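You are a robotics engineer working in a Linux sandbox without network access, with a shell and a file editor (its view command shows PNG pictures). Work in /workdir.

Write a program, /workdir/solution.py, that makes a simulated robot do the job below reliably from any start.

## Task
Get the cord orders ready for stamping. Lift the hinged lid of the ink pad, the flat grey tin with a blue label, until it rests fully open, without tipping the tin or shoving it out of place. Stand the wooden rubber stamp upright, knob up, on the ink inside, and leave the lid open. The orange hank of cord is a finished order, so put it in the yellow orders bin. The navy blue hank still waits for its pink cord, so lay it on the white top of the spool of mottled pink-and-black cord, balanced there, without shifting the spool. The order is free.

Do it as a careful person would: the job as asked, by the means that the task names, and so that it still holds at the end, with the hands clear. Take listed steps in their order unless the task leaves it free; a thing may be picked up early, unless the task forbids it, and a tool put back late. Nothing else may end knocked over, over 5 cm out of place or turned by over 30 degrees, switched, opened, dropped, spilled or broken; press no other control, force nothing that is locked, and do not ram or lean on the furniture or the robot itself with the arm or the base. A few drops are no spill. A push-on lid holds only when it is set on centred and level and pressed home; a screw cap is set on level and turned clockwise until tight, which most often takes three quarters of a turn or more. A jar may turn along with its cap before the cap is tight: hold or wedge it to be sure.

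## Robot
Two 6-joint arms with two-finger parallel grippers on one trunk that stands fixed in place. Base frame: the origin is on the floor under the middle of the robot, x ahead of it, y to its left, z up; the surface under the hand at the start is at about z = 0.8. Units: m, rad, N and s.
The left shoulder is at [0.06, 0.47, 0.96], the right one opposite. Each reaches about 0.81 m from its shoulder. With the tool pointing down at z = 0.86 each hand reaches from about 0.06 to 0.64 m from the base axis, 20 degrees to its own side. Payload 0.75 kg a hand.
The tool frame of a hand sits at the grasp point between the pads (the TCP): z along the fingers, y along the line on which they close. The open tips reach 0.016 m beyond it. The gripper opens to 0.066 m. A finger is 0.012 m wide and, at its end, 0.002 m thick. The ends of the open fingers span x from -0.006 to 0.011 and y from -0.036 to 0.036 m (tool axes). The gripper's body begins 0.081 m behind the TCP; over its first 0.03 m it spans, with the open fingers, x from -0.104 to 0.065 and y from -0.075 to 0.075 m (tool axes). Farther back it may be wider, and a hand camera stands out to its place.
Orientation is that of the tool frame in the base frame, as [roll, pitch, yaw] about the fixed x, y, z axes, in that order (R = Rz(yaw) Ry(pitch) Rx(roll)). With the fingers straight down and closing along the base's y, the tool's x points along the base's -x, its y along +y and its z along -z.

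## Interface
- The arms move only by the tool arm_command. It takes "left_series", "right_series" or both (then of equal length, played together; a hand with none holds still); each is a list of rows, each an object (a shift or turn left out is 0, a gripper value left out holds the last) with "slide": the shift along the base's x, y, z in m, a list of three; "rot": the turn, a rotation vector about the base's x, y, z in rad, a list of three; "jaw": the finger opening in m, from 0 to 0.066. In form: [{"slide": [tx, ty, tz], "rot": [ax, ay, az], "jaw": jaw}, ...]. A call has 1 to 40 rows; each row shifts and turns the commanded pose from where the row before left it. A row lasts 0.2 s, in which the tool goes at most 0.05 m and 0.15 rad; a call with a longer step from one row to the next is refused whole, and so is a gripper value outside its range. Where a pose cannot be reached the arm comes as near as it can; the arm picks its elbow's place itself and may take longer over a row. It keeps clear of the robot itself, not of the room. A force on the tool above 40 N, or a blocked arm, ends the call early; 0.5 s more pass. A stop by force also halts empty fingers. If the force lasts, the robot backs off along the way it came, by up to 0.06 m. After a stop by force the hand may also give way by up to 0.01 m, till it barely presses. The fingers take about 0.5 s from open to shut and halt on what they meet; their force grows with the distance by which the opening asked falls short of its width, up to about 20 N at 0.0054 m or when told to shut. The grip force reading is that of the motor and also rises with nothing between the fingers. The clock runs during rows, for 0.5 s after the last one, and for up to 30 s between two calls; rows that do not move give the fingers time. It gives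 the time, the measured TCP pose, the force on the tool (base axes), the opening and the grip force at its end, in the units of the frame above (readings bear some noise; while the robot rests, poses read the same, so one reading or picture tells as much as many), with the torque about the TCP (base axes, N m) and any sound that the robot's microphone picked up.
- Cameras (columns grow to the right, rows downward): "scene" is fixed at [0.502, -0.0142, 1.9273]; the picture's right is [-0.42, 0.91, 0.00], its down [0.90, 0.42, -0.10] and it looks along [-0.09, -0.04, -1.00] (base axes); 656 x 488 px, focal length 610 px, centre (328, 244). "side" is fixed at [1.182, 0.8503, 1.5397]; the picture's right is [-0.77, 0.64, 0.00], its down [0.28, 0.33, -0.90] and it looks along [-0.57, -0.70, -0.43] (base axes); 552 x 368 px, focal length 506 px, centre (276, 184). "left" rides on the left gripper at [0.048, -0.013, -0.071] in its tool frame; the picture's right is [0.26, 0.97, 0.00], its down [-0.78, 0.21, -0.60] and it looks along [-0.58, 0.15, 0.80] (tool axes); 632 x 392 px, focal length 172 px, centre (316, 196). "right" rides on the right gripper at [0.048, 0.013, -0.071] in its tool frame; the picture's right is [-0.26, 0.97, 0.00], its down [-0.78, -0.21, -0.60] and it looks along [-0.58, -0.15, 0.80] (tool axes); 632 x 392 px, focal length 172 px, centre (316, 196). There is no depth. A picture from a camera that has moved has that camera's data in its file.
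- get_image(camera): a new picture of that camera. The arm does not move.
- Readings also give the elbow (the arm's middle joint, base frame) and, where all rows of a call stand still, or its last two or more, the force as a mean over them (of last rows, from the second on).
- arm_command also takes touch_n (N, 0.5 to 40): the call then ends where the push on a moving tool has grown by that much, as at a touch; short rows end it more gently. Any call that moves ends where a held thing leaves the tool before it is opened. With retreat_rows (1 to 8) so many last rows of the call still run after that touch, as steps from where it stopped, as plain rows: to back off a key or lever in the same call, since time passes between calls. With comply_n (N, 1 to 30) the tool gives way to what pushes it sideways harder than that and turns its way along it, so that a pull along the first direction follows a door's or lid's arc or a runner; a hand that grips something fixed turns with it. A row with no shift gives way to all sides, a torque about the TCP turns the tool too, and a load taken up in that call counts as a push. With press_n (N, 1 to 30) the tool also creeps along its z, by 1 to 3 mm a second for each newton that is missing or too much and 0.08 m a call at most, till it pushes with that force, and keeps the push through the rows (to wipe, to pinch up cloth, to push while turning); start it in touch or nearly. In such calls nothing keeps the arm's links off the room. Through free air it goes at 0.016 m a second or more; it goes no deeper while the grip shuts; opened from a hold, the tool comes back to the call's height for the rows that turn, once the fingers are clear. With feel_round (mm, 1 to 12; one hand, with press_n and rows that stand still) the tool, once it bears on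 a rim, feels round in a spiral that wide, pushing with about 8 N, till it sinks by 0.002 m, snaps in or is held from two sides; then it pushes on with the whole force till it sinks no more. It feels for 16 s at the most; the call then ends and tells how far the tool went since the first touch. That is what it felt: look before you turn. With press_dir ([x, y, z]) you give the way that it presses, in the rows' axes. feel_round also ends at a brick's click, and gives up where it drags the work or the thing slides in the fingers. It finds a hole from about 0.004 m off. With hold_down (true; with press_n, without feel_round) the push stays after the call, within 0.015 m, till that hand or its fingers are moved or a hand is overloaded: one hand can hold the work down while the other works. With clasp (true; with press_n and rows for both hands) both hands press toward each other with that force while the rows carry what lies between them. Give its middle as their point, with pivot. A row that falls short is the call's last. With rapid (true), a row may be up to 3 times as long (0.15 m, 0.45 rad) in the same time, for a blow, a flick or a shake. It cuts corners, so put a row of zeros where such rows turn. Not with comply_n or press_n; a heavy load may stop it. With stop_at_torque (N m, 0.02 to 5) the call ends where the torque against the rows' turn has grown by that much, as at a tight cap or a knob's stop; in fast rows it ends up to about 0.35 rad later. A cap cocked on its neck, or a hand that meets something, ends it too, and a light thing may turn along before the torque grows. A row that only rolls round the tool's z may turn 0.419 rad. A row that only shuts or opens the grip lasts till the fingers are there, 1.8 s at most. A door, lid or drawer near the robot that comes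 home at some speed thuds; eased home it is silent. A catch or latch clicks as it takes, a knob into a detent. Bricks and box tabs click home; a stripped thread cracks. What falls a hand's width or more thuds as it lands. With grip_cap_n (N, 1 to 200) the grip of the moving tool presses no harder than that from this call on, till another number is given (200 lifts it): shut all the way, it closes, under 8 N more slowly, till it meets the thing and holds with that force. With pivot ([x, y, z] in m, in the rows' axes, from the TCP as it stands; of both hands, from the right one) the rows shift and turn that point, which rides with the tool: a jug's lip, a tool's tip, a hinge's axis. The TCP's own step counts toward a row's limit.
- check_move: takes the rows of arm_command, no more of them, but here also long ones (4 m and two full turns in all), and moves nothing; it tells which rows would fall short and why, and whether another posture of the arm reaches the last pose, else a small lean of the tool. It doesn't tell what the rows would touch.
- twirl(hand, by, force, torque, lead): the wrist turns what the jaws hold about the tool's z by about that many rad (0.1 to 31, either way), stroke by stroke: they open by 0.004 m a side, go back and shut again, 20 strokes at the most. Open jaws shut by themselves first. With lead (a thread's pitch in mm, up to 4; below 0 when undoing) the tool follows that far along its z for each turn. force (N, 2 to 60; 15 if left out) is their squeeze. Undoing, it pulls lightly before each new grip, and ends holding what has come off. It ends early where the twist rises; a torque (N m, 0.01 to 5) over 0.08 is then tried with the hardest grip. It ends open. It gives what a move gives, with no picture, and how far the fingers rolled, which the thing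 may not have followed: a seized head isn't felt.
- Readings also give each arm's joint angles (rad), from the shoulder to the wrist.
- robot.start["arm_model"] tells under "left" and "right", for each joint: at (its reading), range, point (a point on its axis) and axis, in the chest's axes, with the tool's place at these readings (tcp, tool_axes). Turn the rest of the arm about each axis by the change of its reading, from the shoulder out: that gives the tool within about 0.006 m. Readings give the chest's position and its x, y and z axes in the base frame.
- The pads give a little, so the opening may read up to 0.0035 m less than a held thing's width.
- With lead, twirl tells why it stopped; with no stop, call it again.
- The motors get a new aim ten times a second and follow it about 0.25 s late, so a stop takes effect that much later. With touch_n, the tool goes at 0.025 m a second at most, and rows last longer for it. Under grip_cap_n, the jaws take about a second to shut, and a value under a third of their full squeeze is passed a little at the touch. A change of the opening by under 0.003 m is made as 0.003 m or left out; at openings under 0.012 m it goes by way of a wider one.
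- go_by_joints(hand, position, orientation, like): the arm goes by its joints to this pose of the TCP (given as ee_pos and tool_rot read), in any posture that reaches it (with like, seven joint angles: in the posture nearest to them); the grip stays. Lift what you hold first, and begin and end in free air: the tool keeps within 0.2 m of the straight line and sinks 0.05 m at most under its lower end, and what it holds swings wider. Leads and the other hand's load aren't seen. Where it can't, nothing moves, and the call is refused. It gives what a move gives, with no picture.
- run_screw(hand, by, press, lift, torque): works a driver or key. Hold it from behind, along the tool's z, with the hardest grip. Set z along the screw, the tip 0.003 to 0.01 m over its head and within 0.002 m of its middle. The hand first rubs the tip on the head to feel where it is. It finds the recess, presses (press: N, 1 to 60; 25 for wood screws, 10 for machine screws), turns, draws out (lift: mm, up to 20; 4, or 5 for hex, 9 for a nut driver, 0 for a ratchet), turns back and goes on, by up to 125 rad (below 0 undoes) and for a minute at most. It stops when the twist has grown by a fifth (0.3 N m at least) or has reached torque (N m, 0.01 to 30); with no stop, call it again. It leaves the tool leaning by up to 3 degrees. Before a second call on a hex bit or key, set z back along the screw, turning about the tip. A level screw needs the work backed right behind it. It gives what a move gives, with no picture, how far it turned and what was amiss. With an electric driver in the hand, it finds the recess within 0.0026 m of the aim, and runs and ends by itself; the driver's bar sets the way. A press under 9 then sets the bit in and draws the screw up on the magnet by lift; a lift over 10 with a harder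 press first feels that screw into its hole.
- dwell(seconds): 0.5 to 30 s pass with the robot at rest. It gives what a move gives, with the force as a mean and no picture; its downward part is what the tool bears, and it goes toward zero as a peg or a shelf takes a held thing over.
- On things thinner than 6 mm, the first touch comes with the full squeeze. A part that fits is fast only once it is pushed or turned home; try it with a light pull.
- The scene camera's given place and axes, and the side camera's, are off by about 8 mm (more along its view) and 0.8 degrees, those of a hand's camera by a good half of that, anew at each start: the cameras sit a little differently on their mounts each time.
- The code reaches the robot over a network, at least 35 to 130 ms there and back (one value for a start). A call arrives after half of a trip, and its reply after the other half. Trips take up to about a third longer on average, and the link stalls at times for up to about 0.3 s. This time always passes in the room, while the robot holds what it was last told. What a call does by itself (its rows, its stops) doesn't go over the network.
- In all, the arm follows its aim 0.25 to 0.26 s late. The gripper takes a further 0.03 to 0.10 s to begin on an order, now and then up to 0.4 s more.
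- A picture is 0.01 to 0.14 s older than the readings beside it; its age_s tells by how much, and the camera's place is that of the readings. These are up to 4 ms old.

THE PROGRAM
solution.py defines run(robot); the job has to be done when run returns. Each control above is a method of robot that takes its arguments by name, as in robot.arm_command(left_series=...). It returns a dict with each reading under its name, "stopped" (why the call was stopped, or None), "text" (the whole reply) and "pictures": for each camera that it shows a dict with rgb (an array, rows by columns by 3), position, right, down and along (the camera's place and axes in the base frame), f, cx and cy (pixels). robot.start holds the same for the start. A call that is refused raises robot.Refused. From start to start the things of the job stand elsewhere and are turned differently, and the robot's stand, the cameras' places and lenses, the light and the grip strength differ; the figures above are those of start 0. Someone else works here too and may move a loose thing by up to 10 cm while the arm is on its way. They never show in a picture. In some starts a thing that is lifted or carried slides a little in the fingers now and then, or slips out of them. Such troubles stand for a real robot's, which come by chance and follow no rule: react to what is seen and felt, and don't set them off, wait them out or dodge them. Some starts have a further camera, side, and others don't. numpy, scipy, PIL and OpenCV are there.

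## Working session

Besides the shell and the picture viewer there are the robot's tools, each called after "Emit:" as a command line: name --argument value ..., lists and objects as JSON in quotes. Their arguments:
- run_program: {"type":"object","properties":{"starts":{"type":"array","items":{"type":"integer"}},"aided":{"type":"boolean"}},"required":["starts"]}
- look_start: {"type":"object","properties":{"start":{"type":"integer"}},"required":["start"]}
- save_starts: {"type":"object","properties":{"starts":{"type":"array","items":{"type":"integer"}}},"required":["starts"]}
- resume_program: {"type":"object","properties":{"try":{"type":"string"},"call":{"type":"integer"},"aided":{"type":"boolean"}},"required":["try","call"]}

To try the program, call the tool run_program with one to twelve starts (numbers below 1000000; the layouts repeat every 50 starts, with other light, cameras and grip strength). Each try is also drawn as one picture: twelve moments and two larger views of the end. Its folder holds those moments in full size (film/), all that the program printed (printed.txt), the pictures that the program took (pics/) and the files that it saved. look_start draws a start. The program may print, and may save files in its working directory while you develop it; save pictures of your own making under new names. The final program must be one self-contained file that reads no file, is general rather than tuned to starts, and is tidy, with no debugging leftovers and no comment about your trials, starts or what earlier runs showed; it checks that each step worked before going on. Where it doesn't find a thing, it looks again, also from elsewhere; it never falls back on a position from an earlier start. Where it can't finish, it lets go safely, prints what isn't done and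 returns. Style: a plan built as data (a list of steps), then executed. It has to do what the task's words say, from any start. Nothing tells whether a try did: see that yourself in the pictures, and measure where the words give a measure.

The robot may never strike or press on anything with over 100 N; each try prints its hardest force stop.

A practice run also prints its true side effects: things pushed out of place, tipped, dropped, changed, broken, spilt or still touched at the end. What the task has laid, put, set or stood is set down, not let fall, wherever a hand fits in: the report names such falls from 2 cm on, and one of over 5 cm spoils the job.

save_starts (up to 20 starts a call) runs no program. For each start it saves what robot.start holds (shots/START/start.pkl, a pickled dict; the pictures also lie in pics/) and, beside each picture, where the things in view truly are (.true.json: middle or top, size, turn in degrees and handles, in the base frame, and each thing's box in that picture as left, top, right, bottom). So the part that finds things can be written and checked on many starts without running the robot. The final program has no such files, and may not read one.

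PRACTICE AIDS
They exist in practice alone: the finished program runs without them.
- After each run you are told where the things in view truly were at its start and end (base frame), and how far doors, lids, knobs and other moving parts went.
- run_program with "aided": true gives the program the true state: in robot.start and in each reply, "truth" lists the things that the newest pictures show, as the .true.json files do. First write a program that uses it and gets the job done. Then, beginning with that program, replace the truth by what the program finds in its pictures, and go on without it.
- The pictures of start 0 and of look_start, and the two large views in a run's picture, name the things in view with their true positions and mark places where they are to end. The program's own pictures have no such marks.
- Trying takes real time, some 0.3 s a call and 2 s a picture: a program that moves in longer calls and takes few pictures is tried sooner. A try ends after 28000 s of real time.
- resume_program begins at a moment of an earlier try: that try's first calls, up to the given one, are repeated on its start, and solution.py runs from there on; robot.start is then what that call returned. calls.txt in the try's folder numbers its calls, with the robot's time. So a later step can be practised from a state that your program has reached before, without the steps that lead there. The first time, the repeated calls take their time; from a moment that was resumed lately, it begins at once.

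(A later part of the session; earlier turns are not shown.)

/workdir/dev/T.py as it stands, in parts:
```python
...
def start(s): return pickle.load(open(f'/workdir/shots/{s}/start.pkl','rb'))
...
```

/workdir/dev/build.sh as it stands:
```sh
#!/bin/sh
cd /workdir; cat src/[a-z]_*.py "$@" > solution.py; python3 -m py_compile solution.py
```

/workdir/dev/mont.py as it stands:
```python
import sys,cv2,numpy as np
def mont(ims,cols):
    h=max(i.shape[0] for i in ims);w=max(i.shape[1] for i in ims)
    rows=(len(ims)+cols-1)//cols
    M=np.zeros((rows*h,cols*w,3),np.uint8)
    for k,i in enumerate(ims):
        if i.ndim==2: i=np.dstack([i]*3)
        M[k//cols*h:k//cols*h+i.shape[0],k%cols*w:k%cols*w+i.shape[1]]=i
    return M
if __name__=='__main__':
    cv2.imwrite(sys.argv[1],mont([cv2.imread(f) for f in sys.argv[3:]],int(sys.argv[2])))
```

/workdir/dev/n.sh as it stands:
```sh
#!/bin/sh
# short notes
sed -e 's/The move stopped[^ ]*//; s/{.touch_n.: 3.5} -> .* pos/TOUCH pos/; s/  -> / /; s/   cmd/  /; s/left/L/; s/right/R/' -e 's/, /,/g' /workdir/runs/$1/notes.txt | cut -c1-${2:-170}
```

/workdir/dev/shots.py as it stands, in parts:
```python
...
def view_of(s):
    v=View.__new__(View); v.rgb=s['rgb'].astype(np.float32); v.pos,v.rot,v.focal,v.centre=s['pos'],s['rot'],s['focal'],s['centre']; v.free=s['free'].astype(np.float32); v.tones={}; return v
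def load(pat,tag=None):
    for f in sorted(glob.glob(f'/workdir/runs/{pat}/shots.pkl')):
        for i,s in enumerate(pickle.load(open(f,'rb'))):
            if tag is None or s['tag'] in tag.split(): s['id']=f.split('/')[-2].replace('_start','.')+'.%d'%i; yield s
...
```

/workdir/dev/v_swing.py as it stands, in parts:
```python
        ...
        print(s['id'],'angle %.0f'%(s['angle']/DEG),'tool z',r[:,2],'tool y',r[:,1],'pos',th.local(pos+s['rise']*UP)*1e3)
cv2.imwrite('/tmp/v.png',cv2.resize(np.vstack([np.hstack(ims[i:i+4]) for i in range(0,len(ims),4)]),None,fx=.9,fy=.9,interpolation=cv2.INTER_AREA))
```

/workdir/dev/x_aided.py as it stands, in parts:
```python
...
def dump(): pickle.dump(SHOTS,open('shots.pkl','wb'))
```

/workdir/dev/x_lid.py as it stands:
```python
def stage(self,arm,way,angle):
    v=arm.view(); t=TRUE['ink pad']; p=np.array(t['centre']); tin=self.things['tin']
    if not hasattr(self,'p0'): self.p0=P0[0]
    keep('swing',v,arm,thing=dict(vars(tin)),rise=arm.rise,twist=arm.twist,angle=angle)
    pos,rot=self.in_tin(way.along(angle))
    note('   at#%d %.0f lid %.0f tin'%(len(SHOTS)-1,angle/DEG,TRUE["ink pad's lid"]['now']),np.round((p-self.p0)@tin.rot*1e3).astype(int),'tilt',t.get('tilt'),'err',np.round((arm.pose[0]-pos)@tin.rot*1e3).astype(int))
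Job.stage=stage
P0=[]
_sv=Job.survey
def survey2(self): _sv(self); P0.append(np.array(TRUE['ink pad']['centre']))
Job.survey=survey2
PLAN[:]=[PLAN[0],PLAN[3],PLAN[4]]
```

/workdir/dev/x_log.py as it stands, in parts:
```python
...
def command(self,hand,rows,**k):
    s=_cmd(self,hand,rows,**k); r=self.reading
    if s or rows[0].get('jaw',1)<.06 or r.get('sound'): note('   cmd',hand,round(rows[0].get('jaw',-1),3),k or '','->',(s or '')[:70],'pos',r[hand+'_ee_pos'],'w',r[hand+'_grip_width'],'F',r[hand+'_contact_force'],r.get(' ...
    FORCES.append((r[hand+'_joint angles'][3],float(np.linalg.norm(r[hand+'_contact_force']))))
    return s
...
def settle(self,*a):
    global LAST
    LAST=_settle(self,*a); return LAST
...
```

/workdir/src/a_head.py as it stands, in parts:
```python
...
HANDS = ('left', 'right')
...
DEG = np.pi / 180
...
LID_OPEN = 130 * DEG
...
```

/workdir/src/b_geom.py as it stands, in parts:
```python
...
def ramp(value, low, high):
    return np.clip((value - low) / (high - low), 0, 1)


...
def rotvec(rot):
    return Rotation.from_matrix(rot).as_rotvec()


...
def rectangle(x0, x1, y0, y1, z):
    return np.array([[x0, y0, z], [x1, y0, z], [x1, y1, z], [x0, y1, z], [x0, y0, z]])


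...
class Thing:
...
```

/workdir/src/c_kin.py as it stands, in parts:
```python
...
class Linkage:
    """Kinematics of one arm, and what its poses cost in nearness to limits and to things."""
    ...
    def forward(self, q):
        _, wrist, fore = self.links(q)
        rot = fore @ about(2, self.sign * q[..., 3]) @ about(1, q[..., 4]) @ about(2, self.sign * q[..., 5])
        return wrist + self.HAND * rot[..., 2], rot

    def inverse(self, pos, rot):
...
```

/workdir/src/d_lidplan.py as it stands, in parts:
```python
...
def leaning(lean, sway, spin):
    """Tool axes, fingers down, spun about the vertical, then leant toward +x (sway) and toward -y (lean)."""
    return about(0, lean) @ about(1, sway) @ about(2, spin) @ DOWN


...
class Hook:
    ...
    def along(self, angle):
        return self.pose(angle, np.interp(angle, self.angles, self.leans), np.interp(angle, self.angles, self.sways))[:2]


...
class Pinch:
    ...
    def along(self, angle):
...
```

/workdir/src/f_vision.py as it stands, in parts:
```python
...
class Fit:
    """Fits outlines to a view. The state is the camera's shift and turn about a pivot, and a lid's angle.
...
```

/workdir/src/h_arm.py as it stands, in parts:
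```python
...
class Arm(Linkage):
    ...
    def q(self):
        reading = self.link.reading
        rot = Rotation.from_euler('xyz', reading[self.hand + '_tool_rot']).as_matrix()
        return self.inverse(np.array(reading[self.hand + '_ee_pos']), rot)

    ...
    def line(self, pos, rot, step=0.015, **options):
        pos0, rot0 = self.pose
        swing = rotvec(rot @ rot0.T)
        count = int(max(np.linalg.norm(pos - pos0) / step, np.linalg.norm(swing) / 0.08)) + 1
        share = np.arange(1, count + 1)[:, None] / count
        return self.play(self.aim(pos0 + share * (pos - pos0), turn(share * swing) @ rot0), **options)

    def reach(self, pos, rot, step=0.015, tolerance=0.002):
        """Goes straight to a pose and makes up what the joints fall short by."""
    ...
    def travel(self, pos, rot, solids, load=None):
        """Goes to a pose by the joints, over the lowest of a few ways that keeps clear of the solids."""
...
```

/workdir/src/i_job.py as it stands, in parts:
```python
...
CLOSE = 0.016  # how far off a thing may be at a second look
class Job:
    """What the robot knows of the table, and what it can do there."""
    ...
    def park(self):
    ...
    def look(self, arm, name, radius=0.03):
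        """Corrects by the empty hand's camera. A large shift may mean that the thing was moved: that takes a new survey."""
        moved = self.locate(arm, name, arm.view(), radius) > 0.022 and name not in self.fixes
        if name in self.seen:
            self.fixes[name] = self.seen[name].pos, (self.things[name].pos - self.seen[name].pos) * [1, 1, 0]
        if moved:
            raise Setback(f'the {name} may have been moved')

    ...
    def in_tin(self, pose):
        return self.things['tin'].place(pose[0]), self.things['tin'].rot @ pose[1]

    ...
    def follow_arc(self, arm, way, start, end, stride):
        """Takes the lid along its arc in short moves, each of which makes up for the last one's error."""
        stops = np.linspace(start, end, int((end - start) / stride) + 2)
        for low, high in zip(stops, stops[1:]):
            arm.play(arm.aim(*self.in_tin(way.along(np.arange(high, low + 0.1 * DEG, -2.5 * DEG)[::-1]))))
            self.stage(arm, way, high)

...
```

```bash
cd /workdir; for s in 15 16 10 18 19; do echo "#$s"; sh dev/n.sh 014_start$s | grep  'at#\|SETB' | head -16; done
```

```text
#15
SETBACK the tin is not where it was seen
   at#9 22 lid 21 tin [-46  89   0] tilt 0 err [3 0 0]
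   at#10 44 lid 44 tin [-47  89   0] tilt 0 err [1 0 1]
   at#11 66 lid 65 tin [-47  89   0] tilt 0 err [1 1 0]
   at#12 89 lid 87 tin [-47  91   0] tilt 0 err [0 1 2]
   at#13 111 lid 110 tin [-47  91   0] tilt 0 err [0 1 2]
   at#14 133 lid 130 tin [-46  75   6] tilt 10 err [ 0 -3 -5]
#16
SETBACK the tin is not where it was seen
   at#9 22 lid 21 tin [ 56 -50   0] tilt 0 err [0 1 1]
   at#10 44 lid 44 tin [ 56 -50   0] tilt 0 err [2 0 3]
   at#11 66 lid 54 tin [ 56 -40   0] tilt 0 err [-1  0 -6]
   at#12 89 lid 79 tin [ 56 -40   0] tilt 0 err [0 1 1]
   at#13 111 lid 102 tin [ 56 -40   0] tilt 0 err [0 2 6]
   at#14 133 lid 130 tin [ 56 -71  10] tilt 17 err [ -1  -3 -11]
#10
   at#6 22 lid 17 tin [1 3 0] tilt 0 err [-2 -4  2]
   at#7 44 lid 41 tin [2 7 0] tilt 0 err [-1  1  1]
   at#8 66 lid 62 tin [2 7 0] tilt 0 err [-1  0  1]
   at#9 89 lid 83 tin [2 7 0] tilt 0 err [ 0 -1  3]
   at#10 111 lid 107 tin [1 7 0] tilt 0 err [-1  2  5]
   at#11 133 lid 128 tin [1 6 0] tilt 0 err [-1  0  7]
   at#20 118 lid 118 tin [ 6 11  0] tilt 0 err [ 3  0 -3]
   at#21 133 lid 130 tin [ 6 11  2] tilt 3 err [1 0 1]
#18
   at#6 22 lid 20 tin [0 2 0] tilt 0 err [-3  2 -1]
   at#7 44 lid 45 tin [0 2 0] tilt 0 err [-1 -1  2]
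   at#8 66 lid 66 tin [0 2 0] tilt 0 err [ 0  0 -5]
   at#9 89 lid 92 tin [0 2 0] tilt 0 err [0 1 0]
   at#10 111 lid 112 tin [0 2 0] tilt 0 err [ 0 -2 -1]
   at#11 133 lid 130 tin [-1  6  2] tilt 3 err [-2  1  0]
#19
   at#6 6 lid 4 tin [1 1 0] tilt 0 err [ 0 -1 -3]
   at#7 13 lid 12 tin [0 3 0] tilt 0 err [0 1 0]
   at#8 20 lid 17 tin [0 3 0] tilt 0 err [ 0  0 -1]
   at#9 26 lid 26 tin [-1  2  0] tilt 0 err [-2 -1  2]
   at#14 46 lid 41 tin [-1  4  0] tilt 0 err [ 0 -2  0]
   at#15 68 lid 65 tin [-2  7  0] tilt 0 err [-1  0 -1]
   at#16 90 lid 86 tin [-2  7  0] tilt 0 err [-1  0 -1]
   at#17 111 lid 107 tin [-2  7  0] tilt 0 err [ 0  0 -2]
   at#18 133 lid 130 tin [-2  7  1] tilt 1 err [ 0 -1 -1]
```

```bash
cd /workdir; cat > dev/t_fric.py <<'E'
import pickle,glob,sys,numpy as np
import matplotlib; matplotlib.use('Agg'); import matplotlib.pyplot as plt
runs=sys.argv[1:]
fig,ax=plt.subplots(len(runs),6,figsize=(20,2.6*len(runs)),squeeze=False)
for r,run in enumerate(runs):
    name,hand=run.split(':'); P=[p for p in pickle.load(open(f'/workdir/runs/{name}/plays.pkl','rb')) if p['hand'][0]==hand]
    c=P[0]['q0'].copy(); E=[];S=[]
    for p in P:
        c=c+(p['path'][-1]+p['lead'])-(p['q0']+p['lead0']); E.append(c-p['q1']); S.append(p['lead'])
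    E,S=np.array(E),np.array(S)
    for j in range(6):
        ax[r,j].plot(E[:,j],'k-',lw=.5); ax[r,j].scatter(range(len(E)),E[:,j],c=np.where(S[:,j]>0,'r','b'),s=14); ax[r,j].plot(S[:,j]+np.median(E[:,j]-S[:,j]),'g:'); ax[r,j].set_title(f'{run} j{j}',fontsize=8)
plt.tight_layout(); plt.savefig('/tmp/v.png',dpi=75)
E
python3 -c "import matplotlib" && python3 dev/t_fric.py 014_start16:l 014_start16:r 014_start15:r 014_start10:l 014_start18:l; grep -h 'look' runs/014_start1[568]/notes.txt | cut -c1-40
```

```text
  look#1 r spool 0 [-4  5  3] [1 0 2 0] 
  look#3 r tin [0 3 0] [ 1  1 -1  0] q0.
  look#4 r tin [ 12  12 -19] [-2 -4 -2  
  look#6 r tin [ 0  5 -1] [ 2  0 -1  0] 
  look#7 r tin [0 0 0] [ 1  0 -1  0] q0.
  look#8 r tin [0 0 1] [ 1  0 -1  0] q0.
  look#1 r spool 0 [ 2 -8  1] [-3  0  0 
  look#3 l tin [ 4 -5  1] [ 2 -4 -4  0] 
  look#4 l tin [  0  -2 -10] [-2  4  1  
  look#6 l tin [ 6 -4  0] [ 1 -4 -3  0] 
  look#7 l tin [-2 -2  1] [ 2 -4 -3  0] 
  look#8 l tin [-1  0  2] [ 3 -3 -3  0] 
  look#1 l spool 0 [ 6 -6  7] [-2  3  1 
  look#3 l tin [-3 -2  6] [-1  3  4  0] 
  look#4 l tin [1 1 5] [-1  3  4  0] q0.
  look#5 l tin [0 1 5] [0 3 5 0] q0.78 nTraceback (most recent call last):
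  File "<string>", line 1, in <module>
    import matplotlib
ModuleNotFoundError: No module named 'matplotlib'
```

```bash
cd /workdir; cat > dev/plot.py <<'E'
import numpy as np,cv2
def plot(series,title='',size=(300,170),ylim=None):
    """series: list of (x,y,colour,style)"""
    W,H=size; im=np.full((H,W,3),255,np.uint8)
    X=np.concatenate([np.asarray(s[0],float) for s in series]); Y=np.concatenate([np.asarray(s[1],float) for s in series])
    if not len(X): return im
    x0,x1=X.min(),X.max()+1e-9; y0,y1=ylim or (Y.min(),Y.max()+1e-9)
    f=lambda x,y:np.stack([8+(np.asarray(x)-x0)/(x1-x0)*(W-16),H-8-(np.asarray(y)-y0)/(y1-y0)*(H-28)],-1).round().astype(np.int32)
    if y0<0<y1: cv2.polylines(im,[f([x0,x1],[0,0])],False,(200,200,200))
    for x,y,c,st in series:
        if not len(x): continue
        if st=='-': cv2.polylines(im,[f(x,y)],False,c,1,cv2.LINE_AA)
        else:
            for p in f(x,y): cv2.circle(im,tuple(int(v) for v in p),2,c,-1)
    cv2.putText(im,'%s y[%.3f,%.3f] x[%.2f,%.2f]'%(title,y0,y1,x0,x1),(3,11),0,.33,(0,0,0)); cv2.rectangle(im,(0,0),(W-1,H-1),(150,150,150)); return im
def sheet(rows,f='/tmp/v.png'): cv2.imwrite(f,np.vstack([np.hstack(r) for r in rows]))
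E
cat > dev/t_fric.py <<'E'
import pickle,glob,sys,numpy as np
sys.path.insert(0,'/workdir/dev'); from plot import *
rows=[]
for run in sys.argv[1:]:
    name,hand=run.split(':'); P=[p for p in pickle.load(open(f'/workdir/runs/{name}/plays.pkl','rb')) if p['hand'][0]==hand]
    c=P[0]['q0'].copy(); E=[];S=[];Q=[]
    for p in P:
        c=c+(p['path'][-1]+p['lead'])-(p['q0']+p['lead0']); E.append(c-p['q1']); S.append(p['lead']); Q.append(p['q1'])
    E,S,Q=np.array(E),np.array(S),np.array(Q); x=np.arange(len(E))
    rows.append([plot([(x,E[:,j],(0,0,0),'-'),(x,S[:,j]+np.median(E[:,j]-S[:,j]),(0,200,0),'-'),(x[S[:,j]>0],E[S[:,j]>0,j],(0,0,255),'.'),(x[S[:,j]<=0],E[S[:,j]<=0,j],(255,0,0),'.')],f'{run[-4:]} j{j}') for j in (0,1,2,4)]+[plot([(x,Q[:,j],c,'-') for j,c in((1,(0,0,255)),(2,(0,160,0)),(4,(255,0,0)))],'q')])
sheet(rows)
E
python3 dev/t_fric.py 014_start16:l 014_start15:r 014_start10:l 014_start18:l 013_start2:l
```

```text
(no output)
```

View /tmp/v.png

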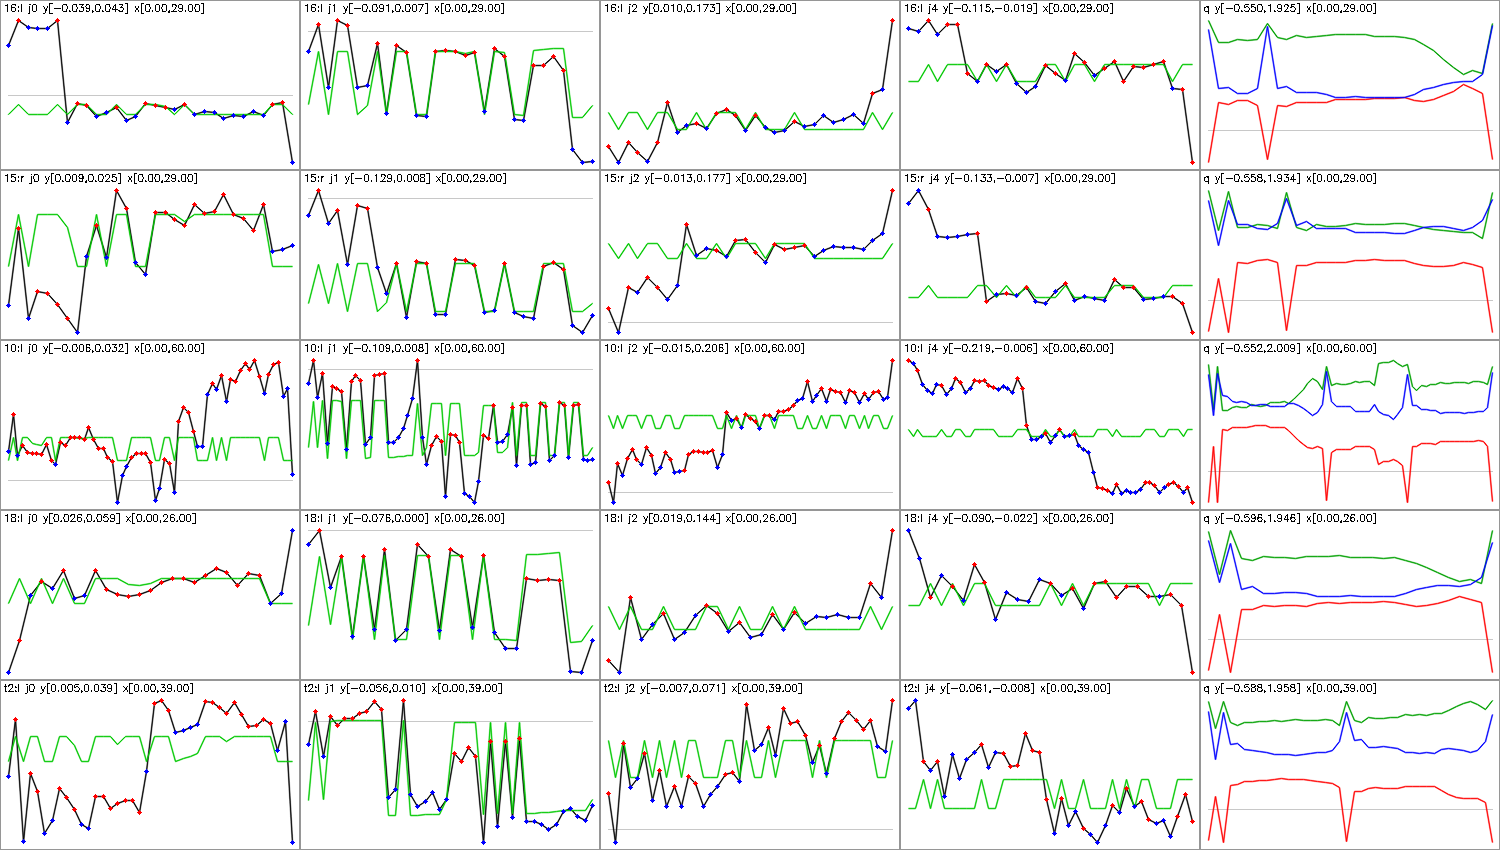

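```bash
cd /workdir; cat > dev/t_res.py <<'E'
import pickle,glob,sys,numpy as np
np.set_printoptions(precision=0,suppress=True,linewidth=170)
for run in sys.argv[2:]:
    P=pickle.load(open(f'/workdir/runs/{run}/plays.pkl','rb')); print(run)
    for p in P[-int(sys.argv[1]):-3]:
        i=lambda v:' '.join('%4d'%x for x in np.round(np.asarray(v)*1e3))
        print('n%2d'%len(p['path']),'q',i(p['q1'][[1,2,4]]),'| d',i(p['path'][-1]-p['q0']),'| lead0',i(p['lead0'][[1,2,4]]),'| lead',i(p['lead'][[1,2,4]]),'| res',i(p['q1']-p['path'][-1]))
E
python3 dev/t_res.py 11 014_start16 014_start15 014_start18
```

```text
014_start16
n 1 q  572 1650  578 | d   -3    3    2    5   -6    0 | lead0  -22  -10    6 | lead   22   10   -6 | res    0    0   10   -2   -3    7
n 2 q  578 1626  587 | d    0    0  -10    2    3   -7 | lead0   22   10   -6 | lead   22  -10    6 | res   -2    6  -14    7    6   -3
n 9 q  522 1599  638 | d   -6  -56  -25   81   55 -110 | lead0   22  -10    6 | lead  -22  -10    6 | res   -2    0   -2   -2   -4   -1
n 9 q  511 1502  724 | d  -21  -12  -87   87   72 -123 | lead0  -22  -10    6 | lead  -22  -10    6 | res    4    0  -11    5   13    0
n 9 q  551 1400  756 | d  -36   33 -109   61   42 -107 | lead0  -22  -10    6 | lead   23  -10    6 | res   -2    7    7    1  -10    0
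n 9 q  611 1251  813 | d  -33   59 -146   52   57  -91 | lead0   23  -10    6 | lead   23  -10    6 | res    1    1   -3   -4    1    4
n 9 q  694 1102  846 | d  -33   89 -143   44   35  -76 | lead0   23  -10    6 | lead   24  -10    6 | res   -3   -6   -7    5   -2  -10
n 9 q  809  987  866 | d  -23  105 -126   22   22  -40 | lead0   24  -10    6 | lead   24  -10    6 | res    2   11   11   -5   -2    9
014_start15
n 5 q  704 1350 1181 | d   19   -7    7   19  -16    1 | lead0  -23   10   -6 | lead  -23   10   -6 | res   -1   -2   -3   -4    1    5
n 1 q  708 1351 1182 | d    1    2    3    4   -1   -5 | lead0  -23   10   -6 | lead   23   10   -6 | res    1    2   -2    2    2   -3
n 9 q  659 1322 1230 | d   10  -52  -22  -16   56   54 | lead0   21   10   -6 | lead  -23  -10    6 | res    1    2   -6   -4   -7    1
n 9 q  622 1286 1292 | d   31  -41  -29   -5   54   66 | lead0  -23  -10    6 | lead  -23  -10    6 | res   -2    4   -8    2    7   -1
n 9 q  603 1254 1304 | d   50  -21  -26   -6   13   68 | lead0  -23  -10    6 | lead  -23  -10    6 | res    2    1   -5   -4    0    2
n 9 q  601 1232 1298 | d   52    2  -23    3   -6   57 | lead0  -23  -10    6 | lead   23  -10   -6 | res    0   -3    1    4   -1    0
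n 9 q  621 1211 1271 | d   54   24  -21   -2  -26   47 | lead0   23  -10   -6 | lead   23  -10   -6 | res    1   -4    0    3   -1   -1
n 9 q  666 1204 1227 | d   45   38  -10    1  -43   28 | lead0   23  -10   -6 | lead   23  -10   -6 | res   -3    7    2   -7   -1    1
014_start18
n 2 q  666 1453  759 | d    1    7   -2    2   -7   -3 | lead0  -23   10    6 | lead   23  -10   -6 | res    0    6   -7    2   -2   -2
n 1 q  656 1465  760 | d    0   -6    7   -2    2    2 | lead0   23  -10   -6 | lead  -23   10    6 | res    1   -4    5   -6   -1    6
n 9 q  621 1416  821 | d   10  -43  -38  -40   63   67 | lead0  -23   10    6 | lead  -23  -10    6 | res   -1    9  -10    9   -1   -9
n 9 q  590 1357  890 | d   32  -31  -53  -56   61  100 | lead0  -23  -10    6 | lead  -23  -10    6 | res   -2    0   -6   -5    8    5
n 9 q  610 1280  921 | d   46   11  -77  -36   37   86 | lead0  -23  -10    6 | lead   23  -10    6 | res    1    9    1   -2   -5    0
n 9 q  640 1187  953 | d   48   29  -90  -32   32   80 | lead0   23  -10    6 | lead   23  -10    6 | res    3    1   -2   -9    0    8
n 9 q  697 1104  968 | d   44   57  -86  -18   10   58 | lead0   23  -10    6 | lead   24  -10    6 | res   -3    0    2   -1    5   -5
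n 9 q  764 1028  942 | d   41   67  -76  -17  -14   50 | lead0   24  -10    6 | lead   24  -10   -6 | res    0    1    0    0  -11   -1
```

```bash
cd /workdir; cat > /tmp/a.py <<'E'
exec(open('/workdir/dev/shots.py').read())
D=[]
for n in range(0,30):
    s=pickle.load(open(f'/workdir/shots/{n}/start.pkl','rb'))
    for h in HANDS:
        L=Linkage(s,h); q=L.inverse(np.array(s[h+'_ee_pos']),Rotation.from_euler('xyz',s[h+'_tool_rot']).as_matrix()); j=np.array(s[h+'_joint angles'])[[0,1,3,4,5,6]]
        D.append(np.r_[q-j,L.forward(j)[0]-s[h+'_ee_pos']])
D=np.array(D)*1e3; print('IK - joints mean',D.mean(0),'\nstd',D.std(0))
R={j:[] for j in range(6)}; V={j:[] for j in range(6)}
for f in glob.glob('/workdir/runs/01[34]*/plays.pkl'):
    A=pickle.load(open(f,'rb'))
    for h in HANDS:
        P=[p for p in A if p['hand']==h]
        for a,b in zip(P,P[1:]):
            if a['stopped'] or b['stopped'] or max(len(a['path']),len(b['path']))>12: continue
            for j in range(6):
                da,db=[p['path'][-1][j]-p['q0'][j] for p in(a,b)]
                ra,rb=[p['q1'][j]-p['path'][-1][j] for p in(a,b)]
                if abs(da)>.015 and abs(db)>.015: (R if da*db>0 else V)[j].append((ra*np.sign(db),rb*np.sign(db)))
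for j in range(6):
    r,v=np.array(R[j])*1e3,np.array(V[j])*1e3; print(j,'same n',len(r),'mean %.1f std %.1f slope %.2f'%(r[:,1].mean(),r[:,1].std(),np.polyfit(r[:,0],r[:,1],1)[0]),'| rev n',len(v),'mean %.1f std %.1f'%(v[:,1].mean(),v[:,1].std()))
E
python3 /tmp/a.py
```

```text
IK - joints mean [ 0.257 -1.288  0.357 -0.744  0.594  0.907  0.155  0.009 -0.424] 
std [0.831 0.992 1.718 0.938 1.199 0.999 0.288 0.412 0.278]
0 same n 48 mean 0.9 std 2.0 slope -0.38 | rev n 12 mean -1.5 std 2.0
1 same n 48 mean 0.1 std 4.8 slope 0.09 | rev n 20 mean -4.2 std 5.4
2 same n 48 mean 2.5 std 7.4 slope -0.06 | rev n 32 mean 6.2 std 8.3
3 same n 25 mean 2.1 std 5.4 slope -0.40 | rev n 10 mean 5.2 std 4.2
4 same n 46 mean 1.3 std 5.8 slope -0.17 | rev n 20 mean 2.3 std 5.9
5 same n 46 mean 2.4 std 5.7 slope -0.65 | rev n 17 mean -0.2 std 5.0
```

```bash
cd /workdir; cat > dev/x_fric.py <<'E'
import pickle
def run(robot):
    job=Job(robot); job.park(); arm=job.arms[0]; OUT=[]
    arm.travel(np.array([.42,.12,1.02]),leaning(.3,0,0),[])
    c=arm.q.copy()
    def go(dq,n,tag):
        nonlocal c
        poses=[arm.forward(c+dq*k/n) for k in range(n+1)]; c=c+dq
        rows=[dict(slide=(b[0]-a[0]).tolist(),rot=rotvec(b[1]@a[1].T).tolist()) for a,b in zip(poses,poses[1:])]
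        job.link.command('left',rows); r=job.link.reading
        OUT.append(dict(tag=tag,c=c.copy(),q=arm.q,j=np.array(r['left_joint angles'])[[0,1,3,4,5,6]],t=r['time_s']))
    d=np.array([1,1,-1.5,1,1,1.])
    for tag,step,n,k in (('a',.006,1,30),('b',.03,1,6),('c',.03,8,6)):
        for s in (1,-1):
            for i in range(k): go(s*step*d,n,tag+'+-'[s<0])
    for i in range(3): go(.03*d,1,'d+'); job.link.reading=robot.dwell(seconds=2); r=job.link.reading; OUT.append(dict(tag='w+',c=c.copy(),q=arm.q,j=np.array(r['left_joint angles'])[[0,1,3,4,5,6]],t=r['time_s']))
    pickle.dump(OUT,open('fric.pkl','wb'))
E
sh dev/build.sh dev/x_fric.py
```

```text
(no output)
```

Emit:
run_program --starts '[16]' --aided true

```text
start 16: the program ran to its end; ended at 114 s after 97 calls; force stops 0; side effects: none; picture: runs/015_start16/film.png
truly, at the start (base frame, m): ink pad's lid middle [0.414, 0.01, 0.818], turned to -0.0 degrees (shut 0.0, open 130.0); rubber stamp middle [0.337, 0.137, 0.839], turned 100.0 degrees; ink pad middle [0.419, 0.008, 0.808], turned -110.0 degrees; orange hank of cord middle [0.278, -0.173, 0.815], turned -22.0 degrees; order bin middle [0.541, -0.207, 0.862], turned 95.0 degrees; navy blue hank of cord middle [0.332, 0.252, 0.815], turned -146.0 degrees; pink camouflage cord spool middle [0.55, -0.045, 0.859], turned -17.0 degrees; white cord spool middle [0.597, 0.216, 0.856], turned -90.0 degrees; pink camouflage cord end middle [0.586, -0.002, 0.804]
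truly, at the end (base frame, m): ink pad's lid middle [0.414, 0.01, 0.818], turned to -0.0 degrees (shut 0.0, open 130.0); rubber stamp middle [0.337, 0.137, 0.839], turned 100.0 degrees; ink pad middle [0.419, 0.008, 0.808], turned -110.0 degrees; orange hank of cord middle [0.278, -0.173, 0.815], turned -22.0 degrees; order bin middle [0.541, -0.207, 0.862], turned 95.0 degrees; navy blue hank of cord middle [0.332, 0.252, 0.815], turned -146.0 degrees; pink camouflage cord spool middle [0.55, -0.045, 0.859], turned -17.0 degrees; pink camouflage cord end middle [0.586, -0.002, 0.804]; white cord spool middle [0.597, 0.216, 0.856], turned -90.0 degrees; beige diamond cord spool middle [0.721, 0.009, 0.843], turned -81.0 degrees; scale's ZERO key middle [0.563, -0.463, 0.838], slid to -0.0 (shut 0.0, open 0.004); scale's gram and metre key middle [0.563, -0.491, 0.838], slid to -0.0 (shut 0.0, open 0.004); scale's ON key middle [0.563, -0.435, 0.838], slid to -0.0 (shut 0.0, open 0.004); fuchsia cord spool middle [0.741, 0.251, 0.843], turned -52.0 degrees; neon red cord spool middle [0.795, 0.118, 0.856], turned -69.0 degrees
truly, parts that move: ink pad's lid turns from 0 (shut) to 130 (open) degrees: -0 at the start, -0 to -0 on the way, -0 at the end; scale's ZERO key slides from 0 (shut) to 4 (open) mm: -0 at the start, -0 to -0 on the way, -0 at the end; scale's gram and metre key slides from 0 (shut) to 4 (open) mm: -0 at the start, -0 to -0 on the way, -0 at the end; scale's ON key slides from 0 (shut) to 4 (open) mm: -0 at the start, -0 to -0 on the way, -0 at the end
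```

```bash
cd /workdir; cat > /tmp/a.py <<'E'
import pickle,glob,sys,numpy as np
sys.path.insert(0,'/workdir/dev'); from plot import *
np.set_printoptions(precision=1,suppress=True,linewidth=170)
O=pickle.load(open(sorted(glob.glob('/workdir/runs/*/fric.pkl'))[-1],'rb'))
print('q-j std',np.std([o['q']-o['j'] for o in O],0)*1e3)
col=dict(a=(0,0,0),b=(0,0,255),c=(255,0,0),d=(0,160,0),w=(0,200,200))
ims=[]
for j in range(6):
    S=[]
    for t in sorted({o['tag'] for o in O}):
        P=[o for o in O if o['tag']==t]; x=[o['c'][j] for o in P]; y=[o['c'][j]-o['j'][j] for o in P]; S+=[(x,y,col[t[0]],'-'),(x,y,col[t[0]],'.')]
    ims.append(plot(S,f'j{j}',(470,300)))
sheet([ims[:3],ims[3:]])
E
python3 /tmp/a.py
```

```text
q-j std [0.7 1.5 2.6 0.8 1.9 0.9]
```

View /tmp/v.png

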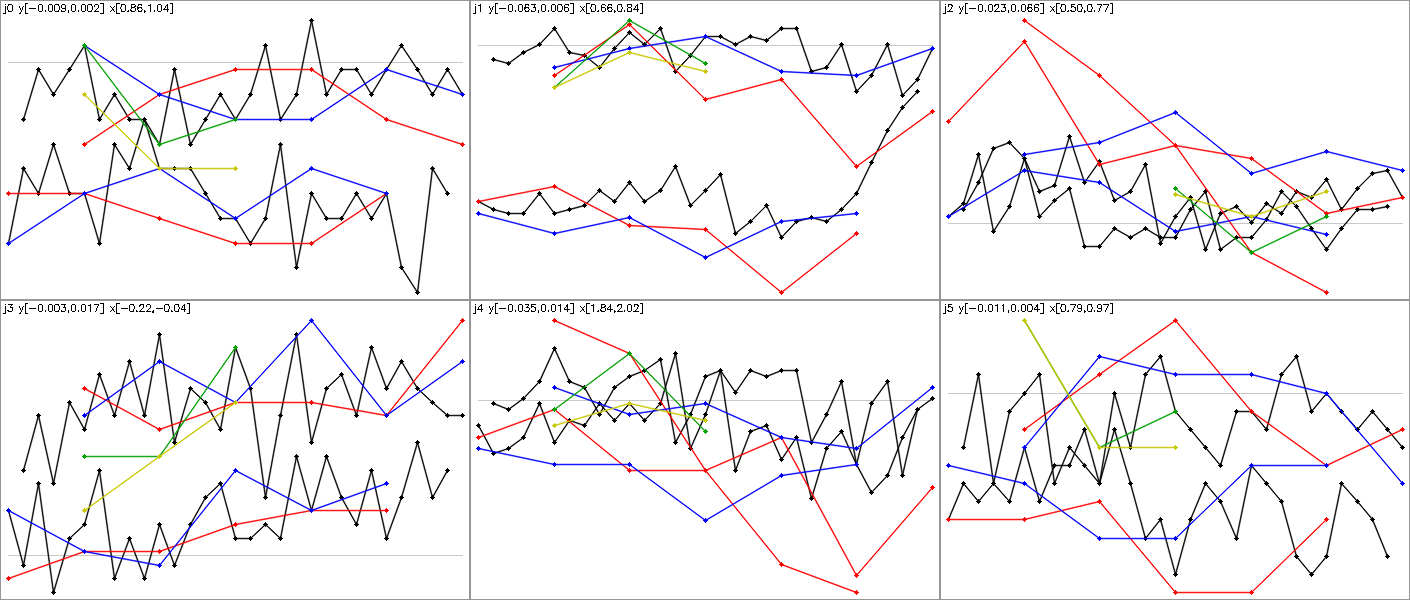

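```bash
cd /workdir; cat > /tmp/a.py <<'E'
exec(open('/workdir/dev/shots.py').read())
from plot import *
O=pickle.load(open(sorted(glob.glob('/workdir/runs/*/fric.pkl'))[-1],'rb'))
L=Linkage(pickle.load(open('/workdir/shots/16/start.pkl','rb')),'left')
col=dict(a=(0,0,0),b=(0,0,255),c=(255,0,0),d=(0,160,0),w=(0,200,200))
E=[]
for o in O:
    (p,r),(p1,r1)=L.forward(o['c']),L.forward(o['q']); E.append(np.r_[p1-p,rotvec(r1@r.T)])
E=np.array(E); x=np.arange(len(O))
ims=[plot([(x,E[:,j],(150,150,150),'-')]+[([i],[E[i,j]],col[o['tag'][0]],'.') for i,o in enumerate(O)],'xyzRPY'[j],(470,300)) for j in range(6)]
sheet([ims[:3],ims[3:]])
for a,b in((3,30),(40,60)): print('std',E[a:b].std(0)*1e3,'diff std',np.diff(E[a:b],axis=0).std(0)*1e3)
E
python3 /tmp/a.py
```

```text
std [0.485 0.417 0.755 2.307 2.87  1.986] diff std [0.465 0.418 1.007 3.505 4.658 2.095]
std [0.501 0.489 0.713 3.015 2.969 1.487] diff std [0.425 0.323 0.697 3.462 4.81  1.651]
```

View /tmp/v.png

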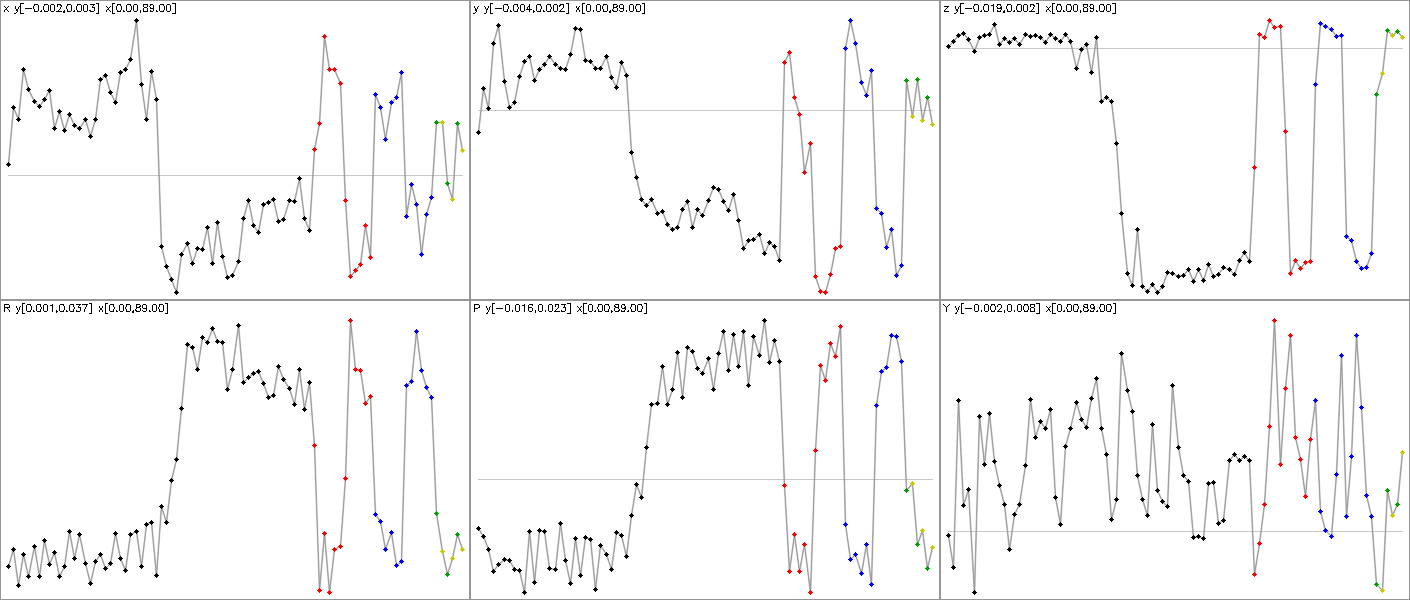

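```bash
cd /workdir; cat > dev/t_swing.py <<'E'
exec(open('/workdir/dev/shots.py').read())
for run in sys.argv[1:]:
    S=list(load(run)); last=None
    for s in S:
        if s['tag']=='tin': last=np.array(s['true']['ink pad']['centre'])
        if s['tag']!='swing' or not any(abs(s['angle']/DEG-a)<4 for a in(22,26,89,111)): continue
        v=view_of(s); th=Thing(**s['thing']); th.lid=s['angle']; r=.016
        fit=Fit(v,tin_model,th,s['tool'][0]); spread=np.array([.6*r,.6*r,.007,.045,.045,.06,.08])
        x,q,n=fit.settle(np.r_[0,0,s['rise'],s['twist'],th.lid],np.r_[np.zeros(6),th.lid],spread,r)
        true=np.array(s['true']['ink pad']['centre'])-last
        print(s['id'],'a%.0f lid %.0f/%.0f'%(s['angle']/DEG,x[6]/DEG,s['true']["ink pad's lid"]['now']),'shift',np.round(-x[:3]@th.rot*1e3)[:2],'true',np.round(true@th.rot*1e3)[:2],'drise %.0f'%((x[2]-s['rise'])*1e3),'dtw',np.round((x[3:6]-s['twist'])/DEG),'q%.2f n%d'%(q,n))
E
python3 dev/t_swing.py '014*' 013_start2 013_start17
```

```text
014.10.6 a22 lid 17/17 shift [1. 3.] true [1. 3.] drise 0 dtw [-0.  0. -0.] q0.86 n700
014.10.9 a89 lid 86/83 shift [0. 1.] true [2. 7.] drise -2 dtw [ 0. -3.  0.] q0.77 n684
014.10.10 a111 lid 111/107 shift [-0. -0.] true [1. 7.] drise -6 dtw [ 1. -4. -0.] q0.89 n896
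014.15.9 a22 lid 20/21 shift [1. 0.] true [0. 0.] drise -1 dtw [ 1.  0. -1.] q0.89 n832
014.15.12 a89 lid 88/87 shift [-2. -2.] true [-1.  2.] drise -3 dtw [-1. -1. -0.] q0.97 n664
014.15.13 a111 lid 113/110 shift [-2. -5.] true [-1.  2.] drise -6 dtw [-2. -2. -0.] q0.95 n864
014.16.9 a22 lid 22/21 shift [ 1. -0.] true [1. 4.] drise 3 dtw [ 2.  3. -1.] q0.78 n776
014.16.12 a89 lid 81/79 shift [2. 9.] true [ 1. 14.] drise -1 dtw [ 1.  1. -0.] q0.81 n864
014.16.13 a111 lid 105/102 shift [1. 6.] true [ 1. 14.] drise -5 dtw [ 2.  3. -0.] q0.89 n748
014.18.6 a22 lid 19/20 shift [-1.  2.] true [-0.  2.] drise -3 dtw [-2.  0.  1.] q0.96 n828
014.18.9 a89 lid 96/92 shift [-1. -7.] true [-0.  2.] drise -4 dtw [ 2. -2.  1.] q0.91 n832
014.18.10 a111 lid 114/112 shift [ 1. -5.] true [-0.  2.] drise -7 dtw [ 2. -1.  1.] q0.85 n932
014.19.8 a20 lid 20/17 shift [0. 2.] true [0. 3.] drise 3 dtw [ 3.  1. -1.] q1.00 n280
014.19.9 a26 lid 26/26 shift [-0.  1.] true [-1.  2.] drise 2 dtw [ 3.  2. -1.] q0.79 n244
014.19.16 a90 lid 93/86 shift [ 1. -4.] true [-0.  5.] drise -5 dtw [ 5. -1.  1.] q0.77 n636
014.19.17 a111 lid 111/107 shift [1. 1.] true [-0.  5.] drise -7 dtw [ 3. -1.  1.] q0.83 n724
013.2.8 a20 lid 20/19 shift [1. 2.] true [2. 4.] drise 1 dtw [-1. -1. -0.] q0.69 n1084
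013.2.9 a26 lid 29/29 shift [1. 0.] true [2. 1.] drise -2 dtw [-1.  1.  0.] q0.83 n1056
013.2.16 a91 lid 95/92 shift [-1. -4.] true [-0.  1.] drise -3 dtw [ 1. -3. -0.] q0.69 n792
013.2.17 a112 lid 113/112 shift [-2. -2.] true [-0.  1.] drise -4 dtw [ 1. -3. -0.] q0.77 n584
013.17.6 a22 lid 20/20 shift [0. 2.] true [1. 2.] drise 1 dtw [-0. -1. -0.] q0.78 n800
013.17.9 a89 lid 87/85 shift [-0. -0.] true [1. 5.] drise -3 dtw [ 1. -2. -0.] q0.84 n920
013.17.10 a111 lid 110/106 shift [-0. -3.] true [1. 5.] drise -6 dtw [ 1. -4. -0.] q0.88 n916
```

```bash
cd /workdir; sh dev/n.sh 014_start10 | grep -v 'look\|  L' | cut -c1-150 | sed -n 9,24p; python3 - <<'E'
import sys; sys.path.insert(0,'dev'); from ed import sub
sub('d','''        The tip keeps to one spot of the lid, as any push along the lid would shove the tin: the tab's root, or, if the
        lid is ajar at the start, a spot inside its skirt.
''','''        A push along the lid would shove the tin, so the finger keeps its place: under the tab until the lid is ajar,
        and from then on deep enough for the tip to lie inside the lid's skirt.
''')
sub('d','''        depth = np.minimum((0.012 - drop) / np.cos(slant), 0.013 - 0.003 * ramp(slope, 55 * DEG, 85 * DEG))
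        depth = np.maximum(depth, 0.018 if self.start else 0.010 * ramp(angle, 20 * DEG, 85 * DEG))
''','''        depth = np.where((angle > AJAR) | (self.start > 0), 0.02, np.minimum((0.012 - drop) / np.cos(slant), 0.012))
''')
sub('d','''def leaning(''','''AJAR = 28 * DEG


def leaning(''')
sub('i','''        self.follow_arc(arm, hook, hook.start, LID_OPEN + 3 * DEG, 24 * DEG)
''','''        if not hook.start:
            self.follow_arc(arm, hook, 0, AJAR - 0.1 * DEG, 15 * DEG)
            self.things['tin'].lid = AJAR
            arm.line(*self.in_tin(hook.along(AJAR - 8 * DEG)), 0.004)
            hook = replace(hook, start=AJAR - 8 * DEG)
            arm.reach(*self.in_tin(hook.along(hook.start)), 0.004)
            self.look(arm, 'tin', CLOSE)
            self.stage(arm, hook, hook.start)
        self.follow_arc(arm, hook, hook.start, LID_OPEN + 3 * DEG, 24 * DEG)
''')
sub('i',"0.04 if thing.lid else 0.005","0.08 if thing.lid else 0.005")
E
sh dev/build.sh dev/x_log.py dev/x_lid.py
```

```text
   at#9 89 lid 83 tin [2 7 0] tilt 0 err [ 0 -1  3]
   at#10 111 lid 107 tin [1 7 0] tilt 0 err [-1  2  5]
   at#11 133 lid 128 tin [1 6 0] tilt 0 err [-1  0  7]
survey#12 t75 ti(437,101,808)+0+2 st(401,192,839)-3+2 or(434,-18,815)-2+1 na(371,365,815)+0+4 bi(631,-173,862)-2-1 pi(600,60,859)+0+0 lid 103/102.6 S2
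== the stamp stands clear of the lid
  held#15 w0.0263
survey#16 t112 ti(437,101,808)+0+2 st(329,239,839)-4+4 or(434,-18,815)-2+1 na(371,365,815)+0+4 bi(631,-173,862)-2-1 pi(600,60,859)+0+0 lid 103/102.6 S
== the ink pad's lid rests fully open
   at#20 118 lid 118 tin [ 6 11  0] tilt 0 err [ 3  0 -3]
   at#21 133 lid 130 tin [ 6 11  2] tilt 3 err [1 0 1]
survey#22 t149 ti(437,101,808)+1+1 st(329,239,839)-3+3 or(434,-18,815)-1+1 na(371,365,815)+1+3 bi(631,-173,862)+0-2 pi(600,60,859)+2-1 lid 132/130.0 S
```

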